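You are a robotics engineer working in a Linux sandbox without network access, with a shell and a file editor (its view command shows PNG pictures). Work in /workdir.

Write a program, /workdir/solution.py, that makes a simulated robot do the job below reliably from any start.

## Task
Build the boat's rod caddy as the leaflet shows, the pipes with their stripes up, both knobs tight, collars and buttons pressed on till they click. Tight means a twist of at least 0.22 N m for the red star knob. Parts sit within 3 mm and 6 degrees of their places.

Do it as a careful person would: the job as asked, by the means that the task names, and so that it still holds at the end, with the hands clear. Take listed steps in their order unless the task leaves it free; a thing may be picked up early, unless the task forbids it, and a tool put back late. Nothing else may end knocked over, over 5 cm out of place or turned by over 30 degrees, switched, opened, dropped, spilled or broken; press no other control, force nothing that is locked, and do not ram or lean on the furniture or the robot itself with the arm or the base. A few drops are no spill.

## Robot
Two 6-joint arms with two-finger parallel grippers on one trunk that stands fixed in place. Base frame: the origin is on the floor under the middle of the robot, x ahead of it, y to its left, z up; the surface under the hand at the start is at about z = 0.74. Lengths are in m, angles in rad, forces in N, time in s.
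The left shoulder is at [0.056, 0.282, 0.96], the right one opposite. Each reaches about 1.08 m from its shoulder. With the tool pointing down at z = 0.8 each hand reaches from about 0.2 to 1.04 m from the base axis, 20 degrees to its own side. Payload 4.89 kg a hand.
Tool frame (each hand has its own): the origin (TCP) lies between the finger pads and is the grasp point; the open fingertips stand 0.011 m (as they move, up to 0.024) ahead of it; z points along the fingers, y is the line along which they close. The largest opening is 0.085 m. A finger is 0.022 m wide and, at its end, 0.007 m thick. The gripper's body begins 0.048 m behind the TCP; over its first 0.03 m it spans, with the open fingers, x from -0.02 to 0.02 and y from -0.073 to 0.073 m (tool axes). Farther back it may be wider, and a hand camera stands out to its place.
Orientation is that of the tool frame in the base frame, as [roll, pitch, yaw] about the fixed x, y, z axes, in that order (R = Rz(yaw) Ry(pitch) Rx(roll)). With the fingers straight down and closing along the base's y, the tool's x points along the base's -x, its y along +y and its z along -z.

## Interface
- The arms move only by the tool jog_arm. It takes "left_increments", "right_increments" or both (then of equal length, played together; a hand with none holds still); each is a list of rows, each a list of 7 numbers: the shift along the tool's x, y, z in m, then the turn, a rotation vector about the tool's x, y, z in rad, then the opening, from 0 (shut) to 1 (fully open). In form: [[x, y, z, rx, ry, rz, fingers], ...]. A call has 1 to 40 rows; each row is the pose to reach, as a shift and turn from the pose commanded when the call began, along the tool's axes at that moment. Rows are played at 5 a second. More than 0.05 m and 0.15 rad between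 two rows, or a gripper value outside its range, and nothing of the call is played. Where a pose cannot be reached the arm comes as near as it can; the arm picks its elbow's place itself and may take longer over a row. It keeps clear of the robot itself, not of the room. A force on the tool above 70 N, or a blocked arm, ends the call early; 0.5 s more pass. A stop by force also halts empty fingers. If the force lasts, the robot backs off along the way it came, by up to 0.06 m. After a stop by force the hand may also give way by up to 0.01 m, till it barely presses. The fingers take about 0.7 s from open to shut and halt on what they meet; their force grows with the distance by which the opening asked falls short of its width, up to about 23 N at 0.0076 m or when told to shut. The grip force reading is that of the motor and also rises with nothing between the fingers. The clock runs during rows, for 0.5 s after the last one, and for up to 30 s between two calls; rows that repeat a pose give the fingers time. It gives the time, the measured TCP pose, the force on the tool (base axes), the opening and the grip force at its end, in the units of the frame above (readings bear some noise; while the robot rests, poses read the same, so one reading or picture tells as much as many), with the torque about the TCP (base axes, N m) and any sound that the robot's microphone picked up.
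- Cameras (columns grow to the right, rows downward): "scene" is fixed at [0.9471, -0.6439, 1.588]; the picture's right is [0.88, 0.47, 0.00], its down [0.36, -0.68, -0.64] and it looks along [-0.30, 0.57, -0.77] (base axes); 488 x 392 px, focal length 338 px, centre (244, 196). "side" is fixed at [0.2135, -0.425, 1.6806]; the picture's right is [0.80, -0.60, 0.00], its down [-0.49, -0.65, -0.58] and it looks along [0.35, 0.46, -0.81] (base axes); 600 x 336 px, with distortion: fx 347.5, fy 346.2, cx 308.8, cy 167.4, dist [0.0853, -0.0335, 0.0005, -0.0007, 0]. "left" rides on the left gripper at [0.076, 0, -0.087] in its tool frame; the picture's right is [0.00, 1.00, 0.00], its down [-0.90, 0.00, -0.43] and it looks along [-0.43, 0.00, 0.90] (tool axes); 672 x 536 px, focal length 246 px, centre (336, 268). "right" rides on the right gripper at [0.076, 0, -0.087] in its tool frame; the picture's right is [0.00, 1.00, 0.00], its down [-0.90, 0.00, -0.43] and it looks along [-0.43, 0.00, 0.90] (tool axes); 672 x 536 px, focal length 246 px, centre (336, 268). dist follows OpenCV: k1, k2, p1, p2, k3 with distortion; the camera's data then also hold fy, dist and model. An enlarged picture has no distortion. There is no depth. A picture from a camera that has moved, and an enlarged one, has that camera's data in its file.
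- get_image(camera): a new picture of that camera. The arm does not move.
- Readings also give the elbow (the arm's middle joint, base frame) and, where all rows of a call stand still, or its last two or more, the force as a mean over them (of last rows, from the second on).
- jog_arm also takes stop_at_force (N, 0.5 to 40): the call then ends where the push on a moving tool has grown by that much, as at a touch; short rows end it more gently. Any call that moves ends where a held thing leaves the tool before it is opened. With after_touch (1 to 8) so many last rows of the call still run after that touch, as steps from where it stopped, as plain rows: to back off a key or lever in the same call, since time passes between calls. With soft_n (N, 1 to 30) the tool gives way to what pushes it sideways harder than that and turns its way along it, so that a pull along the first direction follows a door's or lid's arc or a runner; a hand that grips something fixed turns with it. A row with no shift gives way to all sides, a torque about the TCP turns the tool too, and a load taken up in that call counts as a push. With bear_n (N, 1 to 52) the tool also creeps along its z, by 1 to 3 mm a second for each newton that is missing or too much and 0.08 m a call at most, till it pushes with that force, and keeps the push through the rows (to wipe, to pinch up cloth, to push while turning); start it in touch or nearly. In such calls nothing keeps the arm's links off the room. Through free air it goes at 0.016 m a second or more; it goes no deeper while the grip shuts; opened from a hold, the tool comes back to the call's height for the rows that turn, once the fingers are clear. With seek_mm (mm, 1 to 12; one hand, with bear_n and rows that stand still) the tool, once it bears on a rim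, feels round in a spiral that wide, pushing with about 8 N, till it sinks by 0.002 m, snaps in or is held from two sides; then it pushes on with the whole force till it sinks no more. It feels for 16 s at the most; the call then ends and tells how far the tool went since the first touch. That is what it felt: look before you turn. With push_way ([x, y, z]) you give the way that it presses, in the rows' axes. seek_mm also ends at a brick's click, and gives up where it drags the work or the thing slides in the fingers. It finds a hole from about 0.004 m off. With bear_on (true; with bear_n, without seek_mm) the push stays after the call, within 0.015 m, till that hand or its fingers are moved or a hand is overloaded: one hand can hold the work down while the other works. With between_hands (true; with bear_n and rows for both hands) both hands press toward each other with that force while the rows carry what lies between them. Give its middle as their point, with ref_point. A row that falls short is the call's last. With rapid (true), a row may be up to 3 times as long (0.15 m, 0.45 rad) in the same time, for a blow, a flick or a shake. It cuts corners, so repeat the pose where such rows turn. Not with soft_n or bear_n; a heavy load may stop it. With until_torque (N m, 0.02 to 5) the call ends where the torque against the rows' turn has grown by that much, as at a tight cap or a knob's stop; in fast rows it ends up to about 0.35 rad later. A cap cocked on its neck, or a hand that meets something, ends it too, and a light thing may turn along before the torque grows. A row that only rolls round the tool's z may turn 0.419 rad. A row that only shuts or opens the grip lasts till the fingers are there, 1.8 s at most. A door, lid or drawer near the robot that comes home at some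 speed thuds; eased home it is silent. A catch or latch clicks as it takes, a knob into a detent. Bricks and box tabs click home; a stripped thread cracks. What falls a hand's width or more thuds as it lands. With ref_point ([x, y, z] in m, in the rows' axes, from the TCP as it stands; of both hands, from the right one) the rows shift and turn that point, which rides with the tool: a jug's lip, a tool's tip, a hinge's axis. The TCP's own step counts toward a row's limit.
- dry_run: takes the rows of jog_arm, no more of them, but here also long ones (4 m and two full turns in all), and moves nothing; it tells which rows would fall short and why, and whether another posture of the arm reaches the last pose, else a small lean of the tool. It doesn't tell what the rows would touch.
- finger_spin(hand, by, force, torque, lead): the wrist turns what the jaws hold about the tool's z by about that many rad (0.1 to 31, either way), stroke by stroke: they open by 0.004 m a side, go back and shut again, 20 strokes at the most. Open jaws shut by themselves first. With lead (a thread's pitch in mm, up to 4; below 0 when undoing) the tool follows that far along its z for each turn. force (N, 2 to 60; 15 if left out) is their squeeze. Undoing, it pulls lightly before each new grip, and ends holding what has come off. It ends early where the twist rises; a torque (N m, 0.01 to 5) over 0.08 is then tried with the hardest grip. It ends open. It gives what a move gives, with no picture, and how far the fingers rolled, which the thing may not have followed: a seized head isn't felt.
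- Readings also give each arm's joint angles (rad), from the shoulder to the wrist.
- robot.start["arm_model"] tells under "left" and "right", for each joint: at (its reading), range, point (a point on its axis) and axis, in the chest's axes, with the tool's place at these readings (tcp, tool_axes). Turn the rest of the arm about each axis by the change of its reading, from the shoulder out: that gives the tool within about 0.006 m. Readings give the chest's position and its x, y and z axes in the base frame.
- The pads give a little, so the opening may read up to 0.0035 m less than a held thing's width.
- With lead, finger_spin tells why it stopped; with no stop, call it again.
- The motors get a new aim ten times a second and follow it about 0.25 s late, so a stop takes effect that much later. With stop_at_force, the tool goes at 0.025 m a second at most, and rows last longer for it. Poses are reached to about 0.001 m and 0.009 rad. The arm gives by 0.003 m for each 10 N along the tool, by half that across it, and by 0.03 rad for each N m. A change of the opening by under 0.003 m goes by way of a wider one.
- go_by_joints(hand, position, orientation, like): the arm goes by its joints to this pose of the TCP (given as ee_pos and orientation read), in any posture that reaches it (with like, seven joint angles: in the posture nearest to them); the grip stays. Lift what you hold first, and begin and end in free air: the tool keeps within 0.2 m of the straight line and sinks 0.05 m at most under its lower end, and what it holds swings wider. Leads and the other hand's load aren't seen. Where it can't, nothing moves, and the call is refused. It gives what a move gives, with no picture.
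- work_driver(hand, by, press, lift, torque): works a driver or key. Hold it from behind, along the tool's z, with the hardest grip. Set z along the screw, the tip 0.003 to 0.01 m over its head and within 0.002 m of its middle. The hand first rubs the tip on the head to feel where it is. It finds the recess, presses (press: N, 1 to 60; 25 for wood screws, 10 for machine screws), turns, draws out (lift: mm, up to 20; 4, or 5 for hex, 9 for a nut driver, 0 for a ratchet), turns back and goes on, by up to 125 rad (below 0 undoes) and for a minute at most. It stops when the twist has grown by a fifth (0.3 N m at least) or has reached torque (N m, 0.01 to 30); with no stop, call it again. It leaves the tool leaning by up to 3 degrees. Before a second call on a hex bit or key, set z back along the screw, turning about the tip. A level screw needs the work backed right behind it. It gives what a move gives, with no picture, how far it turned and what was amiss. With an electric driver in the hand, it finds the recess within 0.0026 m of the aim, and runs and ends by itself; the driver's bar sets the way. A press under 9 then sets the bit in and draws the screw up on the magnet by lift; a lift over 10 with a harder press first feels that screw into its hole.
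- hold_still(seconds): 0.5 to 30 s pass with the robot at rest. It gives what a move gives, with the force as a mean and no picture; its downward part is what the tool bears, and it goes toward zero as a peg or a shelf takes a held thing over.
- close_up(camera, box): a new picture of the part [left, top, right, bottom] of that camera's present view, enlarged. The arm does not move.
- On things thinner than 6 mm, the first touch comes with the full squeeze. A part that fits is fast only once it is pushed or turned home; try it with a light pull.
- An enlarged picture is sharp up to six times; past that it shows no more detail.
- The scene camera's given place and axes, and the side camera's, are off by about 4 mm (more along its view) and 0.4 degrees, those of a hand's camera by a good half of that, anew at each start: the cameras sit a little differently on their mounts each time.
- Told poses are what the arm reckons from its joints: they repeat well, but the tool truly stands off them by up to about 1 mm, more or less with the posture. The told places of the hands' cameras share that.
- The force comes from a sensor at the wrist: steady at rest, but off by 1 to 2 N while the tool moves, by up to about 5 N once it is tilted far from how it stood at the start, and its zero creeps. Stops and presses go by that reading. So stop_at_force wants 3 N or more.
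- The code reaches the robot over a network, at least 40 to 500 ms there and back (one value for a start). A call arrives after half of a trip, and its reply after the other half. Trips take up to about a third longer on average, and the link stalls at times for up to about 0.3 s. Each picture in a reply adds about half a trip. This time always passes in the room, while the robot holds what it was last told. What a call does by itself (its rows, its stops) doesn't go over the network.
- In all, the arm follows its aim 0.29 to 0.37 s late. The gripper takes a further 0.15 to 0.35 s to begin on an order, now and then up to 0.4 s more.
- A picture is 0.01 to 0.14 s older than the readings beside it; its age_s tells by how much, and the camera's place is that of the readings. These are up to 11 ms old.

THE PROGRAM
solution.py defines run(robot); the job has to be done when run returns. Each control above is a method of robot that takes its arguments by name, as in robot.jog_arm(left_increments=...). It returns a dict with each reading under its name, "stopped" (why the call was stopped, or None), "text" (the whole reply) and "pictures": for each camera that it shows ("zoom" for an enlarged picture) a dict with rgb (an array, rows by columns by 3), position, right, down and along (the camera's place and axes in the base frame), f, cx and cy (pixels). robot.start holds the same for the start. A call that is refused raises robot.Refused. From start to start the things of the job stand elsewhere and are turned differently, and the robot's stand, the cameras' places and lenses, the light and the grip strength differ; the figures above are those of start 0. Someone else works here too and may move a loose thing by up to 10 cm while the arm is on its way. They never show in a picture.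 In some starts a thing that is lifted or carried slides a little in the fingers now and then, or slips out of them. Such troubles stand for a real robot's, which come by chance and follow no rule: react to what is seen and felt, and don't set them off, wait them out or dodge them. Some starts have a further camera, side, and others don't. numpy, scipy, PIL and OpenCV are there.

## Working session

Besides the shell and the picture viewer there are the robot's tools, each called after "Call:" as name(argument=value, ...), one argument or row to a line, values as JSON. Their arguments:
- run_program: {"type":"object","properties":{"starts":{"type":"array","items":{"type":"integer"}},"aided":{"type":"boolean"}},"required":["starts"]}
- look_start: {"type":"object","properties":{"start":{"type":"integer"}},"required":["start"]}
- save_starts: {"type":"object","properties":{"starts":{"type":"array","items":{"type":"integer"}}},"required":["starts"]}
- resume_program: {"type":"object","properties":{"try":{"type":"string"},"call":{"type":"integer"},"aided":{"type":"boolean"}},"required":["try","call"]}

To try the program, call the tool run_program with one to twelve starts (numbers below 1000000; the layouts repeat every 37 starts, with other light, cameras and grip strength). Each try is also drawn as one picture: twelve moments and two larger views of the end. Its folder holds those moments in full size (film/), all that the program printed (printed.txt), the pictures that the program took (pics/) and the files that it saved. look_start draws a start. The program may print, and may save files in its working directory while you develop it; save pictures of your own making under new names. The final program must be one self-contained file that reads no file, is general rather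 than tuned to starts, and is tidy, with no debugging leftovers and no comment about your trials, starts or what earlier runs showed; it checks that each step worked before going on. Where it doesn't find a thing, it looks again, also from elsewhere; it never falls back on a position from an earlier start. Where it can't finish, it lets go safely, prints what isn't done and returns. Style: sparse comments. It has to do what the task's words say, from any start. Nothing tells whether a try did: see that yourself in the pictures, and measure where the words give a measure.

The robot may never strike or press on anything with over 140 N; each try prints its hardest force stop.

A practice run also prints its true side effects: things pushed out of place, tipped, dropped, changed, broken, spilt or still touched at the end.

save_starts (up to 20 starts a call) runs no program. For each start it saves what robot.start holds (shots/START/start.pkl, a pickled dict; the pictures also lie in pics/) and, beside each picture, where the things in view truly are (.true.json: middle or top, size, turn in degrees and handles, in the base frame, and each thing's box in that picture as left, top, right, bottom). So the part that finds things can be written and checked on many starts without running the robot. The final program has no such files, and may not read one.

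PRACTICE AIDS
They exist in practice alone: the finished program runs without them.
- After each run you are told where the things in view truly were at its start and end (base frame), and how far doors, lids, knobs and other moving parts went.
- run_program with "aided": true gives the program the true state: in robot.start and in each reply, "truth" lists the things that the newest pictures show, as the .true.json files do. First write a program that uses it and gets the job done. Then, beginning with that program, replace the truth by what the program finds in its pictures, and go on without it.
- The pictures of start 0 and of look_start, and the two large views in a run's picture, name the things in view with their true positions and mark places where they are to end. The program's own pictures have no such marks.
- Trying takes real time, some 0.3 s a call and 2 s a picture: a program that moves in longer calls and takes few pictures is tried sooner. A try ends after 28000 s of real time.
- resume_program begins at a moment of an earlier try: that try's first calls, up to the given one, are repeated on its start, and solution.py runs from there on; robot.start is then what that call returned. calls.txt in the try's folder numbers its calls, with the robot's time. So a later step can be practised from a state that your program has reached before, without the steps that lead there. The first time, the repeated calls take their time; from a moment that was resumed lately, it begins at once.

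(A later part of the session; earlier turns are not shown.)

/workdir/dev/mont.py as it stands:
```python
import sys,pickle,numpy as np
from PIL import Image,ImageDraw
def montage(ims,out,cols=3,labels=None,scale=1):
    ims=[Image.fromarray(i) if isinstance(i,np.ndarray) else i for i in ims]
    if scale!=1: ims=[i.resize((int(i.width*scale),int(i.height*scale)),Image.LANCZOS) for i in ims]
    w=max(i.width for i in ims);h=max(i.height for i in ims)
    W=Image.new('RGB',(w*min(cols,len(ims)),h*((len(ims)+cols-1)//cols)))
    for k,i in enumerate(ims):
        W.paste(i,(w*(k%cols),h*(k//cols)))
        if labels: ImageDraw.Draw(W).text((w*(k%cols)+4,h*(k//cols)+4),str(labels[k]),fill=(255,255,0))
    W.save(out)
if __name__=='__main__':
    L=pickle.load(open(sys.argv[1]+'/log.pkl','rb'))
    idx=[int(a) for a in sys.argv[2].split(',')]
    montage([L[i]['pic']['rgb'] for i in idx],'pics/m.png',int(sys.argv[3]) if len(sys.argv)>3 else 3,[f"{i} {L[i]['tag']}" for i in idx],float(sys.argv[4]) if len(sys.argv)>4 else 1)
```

```bash
cd /workdir; cat dev/e_plan.py dev/f_job.py dev/z_dbg.py dev/build.py
```

```text
# ---------------------------------------------------------------- planning grips

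# In mm: the width that the jaws read; the least height of the fingertips; from where to where the pads bear.
Grip = namedtuple('Grip', 'width tips low high')
GRIPS = {'button': Grip(19.6, 6, 11, 18), 'cup': Grip(49.2, 14.5, 15, 28), 'post': Grip(23.6, 52, 52, 85),
         'yoke': Grip(37.2, 1.5, 2, 12), 'knob': Grip(36, 3.5, 4, 15), 'sheath': Grip(32, 67.5, 68, 80),
         'lure': Grip(52, 62.5, 63, 73), 'pipe': Grip(42, 114, 114, 155), 'collar': Grip(53.6, 7, 22, 27)}
LEANS = np.radians([0, 8, -8, 16, -16, 24, -24, 32, -32, 40, -40, 48, -48, -56])
PAD = np.array(list(itertools.product(np.linspace(-11, 11, 12), np.linspace(-37, 0, 19)))) * MM
ALL_ROUND = np.arange(24) * np.pi / 12
CHECK_LIFT = 4 * MM

# A hold is a tool pose in the part's frame; `turn` is the one about its axis that the part is taken to have.
Hold = namedtuple('Hold', 'tool width turn')
Plan = namedtuple('Plan', 'cost arm part hold goal')
Place = namedtuple('Place', 'pose drop turns lean')


def spun(pose, turn):
    return pose @ upright(0, 0, 0, turn)


def opened(kind, width):
    """The opening with which the fingers go down round a part."""
    return 0.058 if kind == 'yoke' else width + 0.013


def holds(part):
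    """The ways to grip a part where it rests."""
    grip, kind = GRIPS[part.kind], part.kind
    turns = {'yoke': [0], 'sheath': [0, np.pi], 'knob': np.arange(5) * 0.4 * np.pi}.get(kind, ALL_ROUND)
    sides = {'yoke': [(0, grip.width), (np.pi, grip.width)], 'knob': [(0, grip.width), (np.pi, grip.width)],
             'sheath': [(0, grip.width), (np.pi / 2, 46)]}.get(kind, [(0, grip.width)])
    centre = apply(part.pose, np.array([0, WEB if kind == 'yoke' else 0, (grip.low + grip.high) / 2]) * MM)
    tips, low, high = part.pose[2, 3] + np.array(grip[1:]) * MM
    for (side, width), lean in itertools.product(sides, LEANS):
        if kind == 'yoke' and abs(lean) > 0.45:
            continue
        across, along = PAD[:, 0], PAD[:, 1] + fingertip(width * MM)
        out = along * np.sin(lean) - across * np.cos(lean)
        up = -across * np.sin(lean) - along * np.cos(lean)
        z = tips - up.min()
        ahead = out[(z + up >= low) & (z + up <= high)].mean()
        for turn in turns:
            pose = spun(part.pose, turn)
            yaw = heading(pose) + side
            tool = poses_of([*(centre[:2] - ahead * np.array([np.cos(yaw), np.sin(yaw)])), z, yaw, lean])[0]
            yield Hold(np.linalg.inv(pose) @ tool, width * MM, turn)


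def awkwardness(arm, tools, rise, things, opening):
    """The cost of working at each tool pose and straight above it; infinite where that can't be done."""
    lifted, top = tools.copy(), tools.copy()
    lifted[:, 2, 3] += CHECK_LIFT
    top[:, 2, 3] += rise
    spare, gaps = arm.room(lifted, things, opening)
    spare = np.minimum(spare, posture(arm.hub, top)[0])
    crowding = ((0.006 / np.maximum(gaps, MM)) ** 2 - (0.006 / ROOMY) ** 2)[:, :-1].sum(1)
    cost = 2 * (1 + tools[:, 2, 2]) + crowding + 0.5 * (0.01 / (abs(spare) + 0.01)) ** 2
    return np.where((spare > 0.001) & (gaps.min(1) > 0.003), cost, np.inf)


def pickups(arm, part, things):
    """For each different hold on a part, the best turn of it and its cost."""
    ways, best = list(holds(part)), {}
    things = [thing for thing in things if thing is not part or part.kind != 'yoke']
    for width in {hold.width for hold in ways}:
        some = [hold for hold in ways if hold.width == width]
        tools = np.array([spun(part.pose, hold.turn) @ hold.tool for hold in some])
        costs = awkwardness(arm, tools, 0.06, things, opened(part.kind, width))
        costs += 0.03 * abs(posture(arm.hub, tools)[1])
        for cost, hold in zip(costs, some):
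            key = tuple(hold.tool.round(3).ravel())
            if cost < best.get(key, [np.inf])[0]:
                best[key] = cost, hold
    return list(best.values())


def plans(arm, part, picks, place, things):
    """Plans by which an arm takes a part to a place."""
    things, found = [thing for thing in things if thing is not part], []
    goals = np.array([spun(place.pose, turn) for turn in place.turns])
    for cost, hold in picks:
        tools = goals @ hold.tool
        if -tools[0, 2, 2] > np.cos(place.lean) - 1e-3:
            costs = awkwardness(arm, tools, place.drop + HOVER, things, hold.width + 0.009)
            costs += 3 * (1 + tools[:, 2, 2]) + 0.03 * abs(posture(arm.hub, tools)[1])
            if costs.min() < np.inf:
                found.append(Plan(cost + costs.min(), arm, part, hold, goals[np.argmin(costs)]))
    return found


HOVER = 0.014


def has_way(plan, place, things):
    """Whether the part can be carried as planned."""
    start = stance_of(spun(plan.part.pose, plan.hold.turn) @ plan.hold.tool)
    goal = raised(stance_of(plan.goal @ plan.hold.tool), place.drop + HOVER)
    others = [thing for thing in things if thing is not plan.part]
    load = carried(plan.part, np.linalg.inv(plan.hold.tool))
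    return plan.arm.route(start, goal, others, plan.hold.width, load) is not None


# ---------------------------------------------------------------- the job

# In the base's frame, in mm: where the foot of each part ends, and the height at which it meets its seat.
Slot = namedtuple('Slot', 'kind x y z entry')
STEPS = [[Slot('button', x, y, BASE_TOP, PIN_TOP) for x, y in PINS],
         [Slot('cup', 0, y, BASE_TOP - 12, BASE_TOP) for y in SOCKETS],
         [Slot('post', 0, y, BASE_TOP, STUD_TOP) for y in STUDS],
         [Slot('yoke', 0, 0, YOKE_SEAT, STUD_TOP)],
         [Slot('knob', 0, y, YOKE_TOP, STUD_TOP) for y in STUDS],
         [Slot('sheath', 0, SHEATH_HOLE, YOKE_TOP - 66, YOKE_TOP)],
         [Slot('lure', 0, LURE_HOLE, YOKE_TOP - 61, YOKE_TOP)],
         [Slot('pipe', 0, y, PIPE_FOOT, YOKE_TOP) for y in SOCKETS],
         [Slot('collar', 0, y, PIPE_FOOT + 150, PIPE_FOOT + 165) for y in SOCKETS]]
FAR_BOX, NEAR_BOX, WHOLE_BOX = (84, 0, 588, 402), (126, 85, 546, 420), (0, 0, 672, 536)
SURVEY_Y = {'left': (0.62, 0.38, 0.14), 'right': (-0.38, -0.16, 0.04)}
FEELING = [np.zeros(2)] + [r * np.array([np.cos(a), np.sin(a)]) for r, n in ((0.001, 4), (0.002, 7))
                           for a in np.arange(n) * 2 * np.pi / n]


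class Job:
    def __init__(self, robot):
        self.arms = [Arm(robot, 'left'), Arm(robot, 'right')]
        self.things, self.fitted = [], {}
        self.table = self.busy = None

    def the(self, kind):
        return next(thing for thing in self.things if thing.kind == kind)

    def loose(self, kind=None):
        return [thing for thing in self.things if thing.kind in GRIPS and kind in (None, thing.kind)
                and thing not in self.fitted.values() and all(thing is not arm.held for arm in self.arms)]

    def place_of(self, slot):
        turns = {'yoke': [0], 'sheath': [0, np.pi]}.get(slot.kind, ALL_ROUND)
        return Place(self.the('base').pose @ upright(slot.x * MM, slot.y * MM, slot.z * MM),
                     (slot.entry - slot.z) * MM, turns, 0 if slot.kind == 'knob' else 0.45)

    # ------------------------------------------------------------ getting about and looking

    def park(self, arm):
        arm.travel([0.45, 0.58 * arm.side, 1.15, 0, 0], self.things, 1.1)

    def use(self, arm):
        """Takes the other arm out of this one's way."""
        if self.busy is not arm:
            self.park(next(other for other in self.arms if other is not arm))
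            self.busy = arm

    def go(self, arm, stance, floor=0.97):
        self.use(arm)
        arm.travel(stance, self.things, floor)

    def overview(self, arm, x=0.7):
        arm.asked, views = WIDEST, []
        for y in sorted(SURVEY_Y[arm.name], key=lambda y: abs(y - arm.pose[1, 3])):
            self.go(arm, [x, y, 1.17, 0, 0.1], 1.1)
            views.append(arm.look(FAR_BOX))
        if arm.table_colour is None:
            points = layers(AREA[65:160:3, 80:300:3].reshape(-1, 2), [TABLE])
            arm.table_colour = np.median(np.vstack(
                [view.sample(view.rgb, view.project(points[view.sees(points, [])])) for view in views]), 0)
            for view in views:
                view.name_colours(arm.table_colour)
        return views

    def find_boards(self, views):
        self.table, self.things = Census(views, []).table(), []
        for kind in ('base', 'yoke'):
            self.things += find(views, self.table, kind, 1, self.things, standing(kind))
        return any(thing.kind == 'base' for thing in self.things)

    def survey(self):
        """Finds the base, fits the cameras' mounts on it and finds everything else."""
        seen = []
        for arm in self.arms:
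            views = self.overview(arm)
            for x in (0.62, 0.78):
                if not self.things and not self.find_boards(views):
                    views += self.overview(arm, x)
            if not any(thing.kind == 'base' for thing in self.things):
                raise Trouble('the base is not to be seen')
            out = self.the('base').pose[:2, 3] + [0, 0.1 * arm.side] - arm.hub[:2]
            spot = arm.hub[:2] + out * min(1, 0.8 / np.linalg.norm(out))
            for yaw in (-0.5, 0.7, 1.9):
                self.go(arm, [*spot, 1.02, -arm.side * yaw, 0], 1.02)
                views.append(arm.look(FAR_BOX))
            seen.append(views)
        for _ in range(2):
            for arm, mount in zip(self.arms, calibrate(seen, self.things)):
                arm.mount = mount
            if not self.find_boards(sum(seen, [])):
                raise Trouble('the base is not to be seen')
        say('mounts', *[a.mount * 1e3 for a in self.arms]) #DBG
        if not self.take_stock(sum(seen, [])):
            self.look_again()

    def take_stock(self, views):
        """Drops the loose things that the views gainsay and seeks what is lacking. Returns whether all is known."""
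        for thing in self.loose():
            if colour_share(views, thing, self.things) is not None and track(views, thing, self.things) < BORNE_OUT:
                say('gone', thing.kind, thing.pose[:3, 3]) #DBG
                self.things.remove(thing)
        for kind in self.lacking():
            self.things += find(views, self.table, kind, self.lacking()[kind], self.things, standing(kind))
        say('lacking', self.lacking()) #DBG
        return not self.lacking()

    def lacking(self):
        counts = {kind: count - sum(thing.kind == kind for thing in self.things) for kind, count in COUNTS.items()}
        return {kind: count for kind, count in counts.items() if count > 0}

    def look_again(self):
        """Looks over the table, from more and more places, till everything is found."""
        views = []
        for x in (0.72, 0.6):
            for arm in sorted(self.arms, key=lambda arm: arm is not self.busy):
                views += self.overview(arm, x)
                self.locate_caddy(views, 0.012)
                if self.take_stock(views):
                    return

    def locate_caddy(self, views, within=0.005):
        """Fits the base, with all that is on it, to the views."""
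        base = self.the('base')
        caddy = [base, *self.fitted.values()]
        level = upright(*base.pose[:2, 3], TABLE, heading(base.pose)) @ np.linalg.inv(base.pose)
        before = [level @ thing.pose for thing in caddy]
        guides = [thing for thing in caddy if thing.kind in ('base', 'yoke', 'cup', 'button')]
        for steps in (grid((0.001, 0.0005), (0.001, 0.0005)),
                      grid((within, within / 8), (within, within / 8), yaw=(within * 5, within / 1.5))):
            for thing, pose in zip(caddy, before):
                thing.pose = pose
            search(views, guides, self.things, base.pose, steps)
            quality = refine(views, guides, self.things, base.pose, (0.002, 0.002, 0.0005, 0, 0, 0.01))
            move = base.pose @ np.linalg.inv(before[0])
            for thing, pose in zip(caddy, before):
                thing.pose = move @ pose if quality > 0.45 else pose
            if quality > 0.7:
                break
        note(views[-1], 'caddy', self, q=quality, d=step_between(before[0], base.pose) * 1e3) #DBG
        return quality > 0.45

    # ------------------------------------------------------------ planning

    def best_plan(self, options, place_of):
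        """The cheapest of the plans whose way is free."""
        for plan in sorted(options, key=lambda plan: plan.cost)[:6]:
            if has_way(plan, place_of, self.things):
                return plan
        return None

    def choose(self, slots):
        """A slot and a plan to fill it, such that the other parts of the kind fit the other slots best."""
        parts = self.loose(slots[0].kind)
        if not parts:
            raise Trouble(f'no {slots[0].kind} is to be seen')
        options = {}
        for part, arm in itertools.product(parts, self.arms):
            picks = pickups(arm, part, self.things)
            for slot in slots:
                options.setdefault((part, slot), []).extend(plans(arm, part, picks, self.place_of(slot), self.things))

        def cost(pair):
            return min([plan.cost + 0.3 * (plan.arm is not self.busy) for plan in options[pair]] + [8])

        pairs = min((list(zip(parts, order)) for order in itertools.permutations(slots)),
                    key=lambda pairs: sum(map(cost, pairs)))
        for part, slot in sorted(pairs, key=cost):
            plan = self.best_plan(options[part, slot], self.place_of(slot))
            if plan:
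                return part, slot, plan
        return *min(pairs, key=cost), None

    def free_places(self, part, near):
        """Roomy spots on the table, the nearest first."""
        spots = AREA[::8, ::8][self.table[::8, ::8] > 0.05]
        balls = np.c_[spots, np.tile([TABLE + 0.005, part.shape.radius], (len(spots), 1))]
        room = clearance(balls[:, None], [thing for thing in self.things if thing is not part])[:, :-1].min(1)
        spots = spots[room > 0.025]
        cost = np.linalg.norm(spots - near, axis=1) + 5 * (ROOMY - room[room > 0.025]) + np.maximum(spots[:, 0] - 0.75, 0)
        while cost.min(initial=np.inf) < np.inf:
            spot = spots[np.argmin(cost)]
            cost[np.linalg.norm(spots - spot, axis=1) < 0.06] = np.inf
            yield Place(upright(*spot, TABLE), 0, ALL_ROUND, 1.0)

    def can_fit(self, part, slot, things):
        return any(plans(arm, part, pickups(arm, part, things), self.place_of(slot), things) for arm in self.arms)

    def make_way(self, part, slot):
        """Sets a part down where it can be fitted from, or else moves aside what hems it or its slot in."""
        seat = self.place_of(slot).pose
        if self.relocate(part, seat[:2, 3], lambda things, moved: self.can_fit(moved, slot, things)):
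            return
        for other in sorted(self.loose(), key=lambda other: min(apart(other.pose, part.pose), apart(other.pose, seat)))[:6]:
< truncated lines 301-328 >
...lf, plan):
        arm, part, hold = plan.arm, plan.part, plan.hold
        self.use(arm)
        arm.asked = opened(part.kind, hold.width)
        stance = stance_of(spun(part.pose, hold.turn) @ hold.tool)
        self.go(arm, self.clear_of(part, stance, 0.03))
        view = arm.look(WHOLE_BOX if part.kind == 'yoke' else NEAR_BOX)
        before = part.pose
        quality = track([view], part, self.things)
        note(view, 'above', self, q=quality, d=step_between(before, part.pose) * 1e3) #DBG
        if quality < BORNE_OUT:
            self.things.remove(part)
            raise Trouble(f'the {part.kind} is no longer there')
        for other in self.loose():
            share = colour_share([view], other, self.things)
            if share is not None and share < 0.2:
                raise Trouble(f'a {other.kind} is no longer there')
        part.pose = spun(part.pose, hold.turn + nearest_turn(part.kind, before, part.pose))
        tool = part.pose @ hold.tool
        top = shifted(tool, UP * (part.points()[:, 2].max() + 0.03 - tool[2, 3]))
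        arm.settle(top, MM, 2)
        if not arm.play(arm.line(tool, 0.005) + [tool], stop_at_force=6):
            raise Trouble(f'the fingers met something on the way to the {part.kind}')
        arm.fingers(0)
        say('   gripped', arm.opening, arm.read('grasp_force'), step_between(tool, arm.pose) * 1e3) #DBG
        if abs(arm.opening - hold.width) > 0.004:
            raise Trouble(f'the {part.kind} is not well in the fingers')
        arm.held, arm.width, arm.in_hand = part, arm.opening, np.linalg.inv(arm.pose) @ part.pose
        arm.in_hand[1, 3] = np.linalg.inv(hold.tool)[1, 3]
        arm.play([shifted(arm.aim, UP * rise) for rise in (0.002, 0.006, 0.012)])

    def release(self, arm):
        """Lets go and rises clear."""
        part, arm.held = arm.held, None
        arm.fingers(0.058 if part.kind == 'yoke' else arm.opening + 0.009)
        arm.aim = arm.pose
        above = poses_of(self.clear_of(part, stance_of(arm.pose), 0.025))[0]
        arm.play([shifted(arm.aim, UP * 0.003)] + arm.line(above, 0.015)[1:] + [above])

    def lower(self, arm, to, force, slow_at=()):
        """Lowers the held part till its foot is at a height or it meets something, slowly near the given heights."""
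        foot = (arm.aim @ arm.in_hand)[2, 3]
        heights = [foot]
        while heights[-1] > to:
            slow = any(-0.003 < heights[-1] - height < 0.007 for height in (to + 0.002, *slow_at))
            heights.append(max(heights[-1] - (0.001 if slow else 0.005), to))
        arm.play([shifted(arm.aim, UP * (height - foot)) for height in heights[1:] + heights[-1:]], stop_at_force=force)
        say('   lowered', round((arm.held.pose[2, 3] - to) * 1e3, 1), arm.read('wrist_force'), arm.read('moment'), bool(arm.reading['stopped']), arm.heard('')) #DBG

    def set_down(self, arm, goal):
        part = arm.held
        self.go(arm, raised(stance_of(goal @ np.linalg.inv(arm.in_hand)), HOVER + 0.006), 0)
        self.see_held(arm, arm.look(NEAR_BOX))
        arm.settle(shifted(goal, UP * 0.008) @ np.linalg.inv(arm.in_hand), MM, 1)
        self.lower(arm, TABLE - 0.004, 3)
        self.release(arm)
        part.pose = goal

    def see_held(self, arm, view):
        """Fits how the part lies in the fingers."""
        part = arm.held
        part.pose = before = arm.pose @ arm.in_hand
        pivot = upright(*apply(before, np.array([0, 0, GRIPS[part.kind].low * MM])), heading(arm.pose))
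        spread = (0.002, 0.0006, 0.0005, 0.01, 0.02, 0.02 if part.kind in ('yoke', 'sheath', 'knob') else 0)
        best = 0, before
        for steps in (grid((0.002, 0.0004), (0.0008, 0.0004)),
                      grid((0.008, 0.0005), z=(0.016, 0.001), pitch=(0.15, 0.03))):
            part.pose = before
            search([view], [part], self.things, pivot, steps)
            quality = refine([view], [part], self.things, pivot, spread)
            if quality > best[0] + 0.1:
                best = quality, part.pose
            if quality > 0.7:
                break
        part.pose = best[1]
        arm.in_hand = np.linalg.inv(arm.pose) @ part.pose
        note(view, 'held', self, q=best[0], d=step_between(pivot, part.pose @ np.linalg.inv(before) @ pivot) * 1e3) #DBG

    def aim_for(self, arm, slot):
        """Looks at the held part and its slot. Returns the pose in which it is to end."""
        view = arm.look(WHOLE_BOX if slot.kind == 'yoke' else NEAR_BOX)
        if not self.locate_caddy([view]):
            raise Trouble('the caddy is not where it was')
        self.see_held(arm, view)
        seat = self.place_of(slot).pose
        if slot.kind == 'collar':
            pipe = next(part for other, part in self.fitted.items() if other.kind == 'pipe' and other.y == slot.y)
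            refine([view], [pipe], self.things, pipe.pose, (0.0003, 0.0003, 0, 0.005, 0.005, 0))
            seat = shifted(seat, (apply(pipe.pose, UP * pipe.shape.height) - seat[:3, 3]) * [1, 1, 0])
        return spun(seat, nearest_turn(slot.kind, arm.held.pose, seat) if slot.kind != 'knob'
                    else heading(arm.held.pose) - heading(seat))

    def insert(self, arm, slot):
        """Brings the held part into its slot, feeling about where it meets a rim."""
        part, drop = arm.held, (slot.entry - slot.z) * MM
        seat = self.aim_for(arm, slot)
        entry = seat[2, 3] + drop
        rims = [entry] + [seat[2, 3] + 0.0235] * (slot.kind == 'pipe')
        slack = {'button': 0.006, 'collar': 0.008, 'knob': drop + 0.002}.get(slot.kind, 0.003)
        height = drop + 0.004
        for attempt, offset in enumerate(FEELING):
            goal = shifted(seat, [*offset, height])
            if height < drop - 0.02:
                hole = shifted(seat, UP * (drop - 0.006))
                goal = move_about(frame(hole[:3, 3]), np.r_[0, 0, 0, offset[1], -offset[0], 0] / (drop - height)) \
                    @ shifted(seat, UP * height)
            arm.settle(goal @ np.linalg.inv(arm.in_hand))
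            say('   settled', step_between(goal, part.pose) * 1e3) #DBG
            self.lower(arm, seat[2, 3] - 0.002, 5 if slot.kind == 'knob' else 11, rims)
            height = part.pose[2, 3] - seat[2, 3]
            if height < slack:
                return
            height += 0.003
            if attempt in (0, 4):
                arm.play([shifted(arm.aim, UP * 0.003)] * 2)
                seat = self.aim_for(arm, slot)
        raise Trouble(f'the {slot.kind} does not go in')

    def press(self, arm, depth, force):
        """Pushes straight down, slowly. Returns whether it clicked."""
        start = arm.aim
        arm.play([shifted(start, -UP * down) for down in np.arange(0.0007, depth, 0.0007)], stop_at_force=force)
        clicked = arm.heard('snap')
        say('   pressed', (start - arm.pose)[2, 3] * 1e3, arm.read('wrist_force'), clicked) #DBG
        return clicked

    def press_home(self, arm, part):
        """Presses on a part's top with the fingertips till it clicks."""
        opening = 0.045 if part.kind == 'collar' else 0.004
        top = apply(part.pose, UP * part.shape.height)
        arm.asked = opening
        tools = poses_of([[*top[:2], top[2] + fingertip(opening) + 0.006, yaw, 0] for yaw in ALL_ROUND])
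        costs = awkwardness(arm, tools, 0.02, [thing for thing in self.things if thing is not part], opening)
        tool = tools[np.argmin(costs + 0.1 * abs(wrap(ALL_ROUND - heading(arm.pose))))]
        arm.settle(shifted(tool, UP * 0.012), MM, 1)
        arm.settle(tool, MM / 2, 2)
        clicked = self.press(arm, 0.027, 40)
        arm.aim = arm.pose
        arm.play(arm.line(poses_of(self.clear_of(part, stance_of(tool), 0.025))[0], 0.015))
        return clicked

    def turn(self, arm, by, step, **options):
        start, rows = arm.aim, int(abs(by) / step) + 1
        return arm.play([nudged(start, np.r_[0, 0, 0, 0, 0, by * k / rows]) for k in range(1, rows + 1)], **options)

    def screw(self, arm):
        """Runs the held knob down its stud with a light grip, then tightens it with the full one."""
        part, width, lobe = arm.held, arm.opening, np.pi / 5

        def roll():
            return posture(arm.hub, arm.aim[None])[1][0]

        def take_anew(sunk, grip):
            arm.fingers(width + 0.009)
            self.turn(arm, -((roll() + 2.9) // lobe) * lobe, 0.41)
            arm.play([shifted(arm.aim, -UP * sunk)])
            arm.fingers(grip)

        arm.held = None
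        for stroke in range(16):
            first = roll()
            free = self.turn(arm, 2.9 - first, 0.41, until_torque=0.12)
            say('   stroke', round(roll() - first, 2), arm.pose[:3, 3] * 1e3, arm.read('wrist_force'), arm.read('moment'), arm.opening, free) #DBG
            if not free:
                break
            take_anew((roll() - first) / (2 * np.pi) * 1.25 * MM, width - 0.003)
        take_anew(0, 0)
        for _ in range(4):
            before = arm.read('moment')[2]
            free = self.turn(arm, 1.2, 0.035, until_torque=TIGHT)
            say('   tighten', roll(), before, arm.read('moment'), arm.opening, free, arm.reading['stopped']) #DBG
            if not free:
                break
        arm.held = part
        return not free

    def is_seated(self, arm, slot, part):
        """Looks whether a part sits in its slot."""
        view = arm.look(WHOLE_BOX if slot.kind == 'yoke' else NEAR_BOX)
        self.locate_caddy([view])
        seat = self.place_of(slot).pose
        part.pose = seat = spun(seat, nearest_turn(slot.kind, part.pose, seat))
        search([view], [part], self.things, seat,
               grid((0.0005, 0.0005), (0.0005, 0.0005), (0.004, 0.0005), yaw=(0.63, 0.07) if slot.kind == 'knob' else None))
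        quality = refine([view], [part], self.things, part.pose,
                         (0.0003, 0.0003, 0.002, 0.005, 0.005, 0.01 if slot.kind in ('yoke', 'sheath', 'knob') else 0))
        error = step_between(seat, part.pose)
        note(view, 'seated', self, q=quality, d=error * 1e3) #DBG
        return quality > 0.4 and np.linalg.norm(error[:3]) < 0.0025

    def fit(self, slot, plan):
        arm, part = plan.arm, plan.part
        say(f'== {slot.kind} {slot.y} {arm.name} cost {plan.cost:.2f}', stance_of(spun(part.pose, plan.hold.turn) @ plan.hold.tool), stance_of(plan.goal @ plan.hold.tool)[3:]) #DBG
        self.pick(plan)
        hover = (slot.entry - slot.z) * MM + HOVER
        self.go(arm, raised(stance_of(plan.goal @ np.linalg.inv(arm.in_hand)), hover), 0)
        self.insert(arm, slot)
        done = True
        if slot.kind == 'button':
            done = arm.heard('snap') or self.press(arm, 0.012, 20)
        elif slot.kind == 'collar':
            done = arm.heard('snap')
        elif slot.kind == 'knob':
            done = self.screw(arm)
        self.release(arm)
        if not done and slot.kind != 'knob':
            done = self.press_home(arm, part)
        seated = self.is_seated(arm, slot, part)
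        say('   RESULT', done, seated) #DBG
        self.fitted[slot] = part

    def build(self):
        if not self.things:
            self.survey()
        for step in STEPS:
            troubles = 0
            while slots := [slot for slot in step if slot not in self.fitted]:
                checkpoint(self) #DBG
                try:
                    part, slot, plan = self.choose(slots)
                    if plan:
                        self.fit(slot, plan)
                    else:
                        self.make_way(part, slot)
                except Trouble as trouble:
                    print('Trouble:', trouble)
                    troubles += 1
                    if troubles > 2 or self.busy.held:
                        raise
                    self.recover()

    def recover(self):
        arm = self.busy
        arm.fingers(min(arm.opening + 0.012, WIDEST))
        arm.aim = arm.pose
        arm.play(arm.line(shifted(arm.aim, UP * min(0.08, arm.ceiling(stance_of(arm.pose))))))
        self.look_again()


def nearest_turn(kind, wanted, pose):
    """The turn about its axis that leaves a part as it is and brings it nearest to a pose."""
    turn = heading(wanted) - heading(pose)
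    period = {'yoke': 2 * np.pi, 'sheath': np.pi, 'knob': 0.4 * np.pi}.get(kind)
    return turn if period is None else period * round(turn / period)


TIGHT = 0.33


def run(robot):
    job = Job(robot)
    job = restore(job, robot) #DBG
    try:
        job.build()
    except Trouble as trouble:
        print('Not done:', trouble)
    else:
        job.park(job.busy)
    finally: #DBG
        dump() #DBG


import pickle, time as _time
np.set_printoptions(precision=2, suppress=True, linewidth=200)
_LOG, _TXT, _ROBOT = [], [], [None]
def DEBUG(*a): pass
def say(*a):
    line = f"#{_ROBOT[0]._n} " + ' '.join(str(np.round(x, 4)) if isinstance(x, float) else str(x) for x in a)
    _TXT.append(line)
    open('log.txt', 'a').write(line + '\n')
def note(view, tag, job, **k):
    _LOG.append(dict(n=view.n, tag=tag, cam=view.camera, f=view.f, centre=view.centre, tool=view.tool, opening=job.busy.opening,
                     things=[(t.kind, t.pose.copy()) for t in job.things], held=job.things.index(job.busy.held) if job.busy.held in job.things else None))
    say('   ' + tag, *[f'{a}={np.round(b, 2)}' for a, b in k.items()])
def checkpoint(job):
    st = dict(things=[(t.kind, t.pose) for t in job.things], fitted={tuple(s): job.things.index(t) for s, t in job.fitted.items()},
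              table=job.table, busy=job.arms.index(job.busy), arms=[(a.aim, a.asked, a.mount, a.table_colour) for a in job.arms])
    pickle.dump(st, open(f'state_{_ROBOT[0]._n}.pkl', 'wb')); say('checkpoint', 't', job.busy.reading['t'])
def restore(job, robot):
    _ROBOT[0] = robot
    if RESUME:
        import base64, zlib
        st = pickle.loads(zlib.decompress(base64.b64decode(RESUME)))
        job.things = [Thing(*t) for t in st['things']]; job.fitted = {next(s for step in STEPS for s in step if (s.kind, s.y) == (k[0], k[2])): job.things[i] for k, i in st['fitted'].items()}
        job.table = st['table'].astype(np.float32); job.busy = job.arms[st['busy']]
        for a, v in zip(job.arms, st['arms']): a.aim, a.asked, a.mount, a.table_colour = v
    return job
def dump():
    pickle.dump(_LOG, open('notes.pkl', 'wb'))
"""python3 dev/build.py [final | runs/X CALL]"""
import sys,glob,pickle,base64,zlib,re
s=''.join(open(f).read() for f in sorted(glob.glob('/workdir/dev/[a-h]_*.py')))
if sys.argv[1:]==['final']:
    s=''.join(l for l in s.splitlines(True) if '#DBG' not in l)
else:
    r=None
    if len(sys.argv)>2:
        st=pickle.load(open(f'{sys.argv[1]}/state_{sys.argv[2]}.pkl','rb')); st['table']=st['table'].astype('float16'); r=base64.b64encode(zlib.compress(pickle.dumps(st))).decode()
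    s+=open('/workdir/dev/z_dbg.py').read()+f'RESUME = {r!r}\n'
open('/workdir/solution.py','w').write(s); compile(s,'s','exec')
```

```bash
cd /workdir; sed -n 188,228p dev/f_job.py; cat dev/dv.py
```

```text
    def can_fit(self, part, slot, things):
        return any(plans(arm, part, pickups(arm, part, things), self.place_of(slot), things) for arm in self.arms)

    def make_way(self, part, slot):
        """Sets a part down where it can be fitted from, or else moves aside what hems it or its slot in."""
        seat = self.place_of(slot).pose
        if self.relocate(part, seat[:2, 3], lambda things, moved: self.can_fit(moved, slot, things)):
            return
        for other in sorted(self.loose(), key=lambda other: min(apart(other.pose, part.pose), apart(other.pose, seat)))[:6]:
            if other is not part and other.kind != 'yoke':
                def freed(things, moved):
                    return min(apart(moved.pose, part.pose), apart(moved.pose, seat)) > 0.17
                if self.relocate(other, other.pose[:2, 3], freed):
                    return
        raise Trouble(f'the {part.kind} can not be reached')

    def relocate(self, part, near, suits):
        picks = [(arm, pickups(arm, part, self.things)) for arm in self.arms]
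        for place in itertools.islice(self.free_places(part, near), 25 * any(some for _, some in picks)):
            plan = self.best_plan([plan for arm, some in picks for plan in plans(arm, part, some, place, self.things)], place)
            if plan:
                moved = Thing(part.kind, plan.goal)
                if suits([moved if thing is part else thing for thing in self.things], moved):
                    say('relocate', part.kind, part.pose[:2, 3], plan.goal[:2, 3], plan.arm.name, plan.cost) #DBG
                    self.pick(plan)
                    self.set_down(plan.arm, plan.goal)
                    return True
        return False

    # ------------------------------------------------------------ handling

    def clear_of(self, part, stance, by):
        """The stance raised till the fingertips are well above the part, as far as the arm reaches."""
        rise = part.points()[:, 2].max() + by + 0.027 - stance[2]
        return raised(stance, min(max(rise, 0.03), self.busy.ceiling(stance)))

    def pick(self, plan):
        arm, part, hold = plan.arm, plan.part, plan.hold
        self.use(arm)
        arm.asked = opened(part.kind, hold.width)
        stance = stance_of(spun(part.pose, hold.turn) @ hold.tool)
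import sys,pickle,os,numpy as np,cv2
sys.path.insert(0,'/workdir/dev')
from mont import montage
import glob
exec(''.join(open(f).read() for f in sorted(glob.glob('/workdir/dev/[a-h]_*.py'))))
np.set_printoptions(precision=2,suppress=True,linewidth=170)
def mkview(e,mount=np.zeros(6)):
    h=e['cam'];st=e['st']
    v=View(e['pic'],frame(st[h+'_ee_pos'],Rotation.from_euler('xyz',st[h+'_orientation']).as_matrix()),st[h+'_grip_width'],mount); v.raw=e['pic']['rgb']; return v
def ld(r): return pickle.load(open(glob.glob(f'/workdir/runs/{r}_*/log.pkl')[0],'rb'))
def draw(v,things,others=(),S=2,crop=None,gam=0.6,hand=False):
    im=cv2.resize((255*(v.raw/255.)**gam).astype(np.uint8),None,fx=S,fy=S,interpolation=cv2.INTER_CUBIC)
    for t in things:
        loc,n=v.edges(t,list(others)+list(things))
        for p in (v.project(loc)+0.5)*S-0.5: cv2.circle(im,tuple(int(round(a)) for a in p),1,(255,0,255) if t.kind!='base' else (0,255,255),-1)
    if hand is not False:
        for s in v.hand.solids:
            px=((v.project(apply(v.tool if hand is True else hand,s))+0.5)*S).astype(np.int32); cv2.polylines(im,[cv2.convexHull(px)],True,(0,255,0),1)
    if crop:
        t=things[0]; c=((v.project(apply(t.pose,np.array([0,0,t.shape.height*0.6])))+0.5)*S).astype(int); c=np.clip(c,crop,np.array(im.shape[1::-1])-crop)
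        im=im[c[1]-crop:c[1]+crop,c[0]-crop:c[0]+crop]
    return im
KN={'butt cup':'cup','pipe':'pipe','post':'post','yoke':'yoke','sheath':'sheath','lure':'lure','collar':'collar','button':'button'}
def truth_things(T):
    out=[]
    for t in T:
        k=[v for n,v in KN.items() if n in t['name']]
        if k: out.append(Thing(k[0],upright(*t['centre'][:2],t['foot_top_z'][0],np.radians(t['yaw']+90))))
    return out
STARTS=[0,1,2,3,5,6,8,10,12,14,15,19]
def sv(s):
    return pickle.load(open(f'/workdir/runs/014_start{s}/log.pkl','rb')),truth_things(pickle.load(open(f'/workdir/runs/014_start{s}/truth.pkl','rb')))
G=np.array([(x,y,.74) for x in np.arange(.62,1.0,.01) for y in np.arange(-.3,.6,.01)])
DEBUG=lambda *a:0
PAL=np.array([(140,90,60),(70,45,30),(230,230,230),(0,0,0),(0,0,255),(0,160,0),(255,255,0),(255,140,0),(255,0,0)],np.uint8)
def svv(s):
    L,T=sv(s); V=[]
    for cam in('left','right'):
        vs=[mkview(e) for e in L if e['cam']==cam]
        tab=np.median(np.vstack([v.sample(v.rgb,v.project(G[v.sees(G,[])])) for v in vs[:3]]),0)
        for v in vs: v.name_colours(tab)
        V+=vs
    return V,T
```

Call:
run_program(
  starts=[0],
)

```text
start 0: the program ran to its end; ended at 1011 s after 438 calls; force stops 0; side effects: none; picture: runs/015_start0/film.png
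truly, at the start (base frame, m): blue butt cup middle [0.577, -0.296, 0.754], turned 98.0 degrees; white rod pipe middle [0.622, 0.328, 0.822], turned 57.0 degrees; blue butt cup middle [0.869, -0.422, 0.754], turned 109.0 degrees; white rod pipe middle [0.829, 0.488, 0.822], turned -104.0 degrees; blue butt cup middle [0.804, -0.274, 0.754], turned -9.0 degrees; white rod pipe middle [0.91, 0.248, 0.822], turned 105.0 degrees; black post middle [0.921, 0.074, 0.782], turned 5.0 degrees; black post middle [0.725, -0.303, 0.782], turned -154.0 degrees; holed yoke board middle [0.837, 0.042, 0.746], turned -90.0 degrees; green pliers sheath middle [0.628, -0.412, 0.78], turned -50.0 degrees; orange lure cup middle [0.923, -0.136, 0.776], turned 74.0 degrees; flared collar middle [0.575, 0.182, 0.753], turned -59.0 degrees; yellow leash button middle [0.605, 0.461, 0.749], turned -142.0 degrees; flared collar middle [0.736, 0.41, 0.753], turned 59.0 degrees; yellow leash button middle [0.571, 0.011, 0.749], turned 60.0 degrees; flared collar middle [0.878, 0.361, 0.753], turned 73.0 degrees
truly, at the end (base frame, m): blue butt cup middle [0.719, 0.091, 0.764], turned 113.0 degrees; white rod pipe middle [0.72, 0.166, 0.837], turned -3.0 degrees; blue butt cup middle [0.72, 0.166, 0.764], turned -176.0 degrees; white rod pipe middle [0.72, 0.091, 0.837], turned -44.0 degrees; blue butt cup middle [0.72, 0.016, 0.764], turned 96.0 degrees; white rod pipe middle [0.72, 0.016, 0.837], turned -150.0 degrees; black post middle [0.72, -0.159, 0.804], turned -20.0 degrees; black post middle [0.72, 0.241, 0.804], turned -115.0 degrees; holed yoke board middle [0.72, 0.041, 0.853], turned -90.0 degrees; green pliers sheath middle [0.719, -0.039, 0.833], turned 90.0 degrees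; orange lure cup middle [0.719, -0.094, 0.835], turned 149.0 degrees; flared collar middle [0.72, 0.166, 0.917], turned -150.0 degrees; yellow leash button middle [0.677, 0.054, 0.771], turned 143.0 degrees; flared collar middle [0.72, 0.091, 0.917], turned -30.0 degrees; yellow leash button middle [0.677, -0.021, 0.772], turned 45.0 degrees; flared collar middle [0.72, 0.016, 0.917], turned -107.0 degrees
Trouble: the knob left the fingers
```

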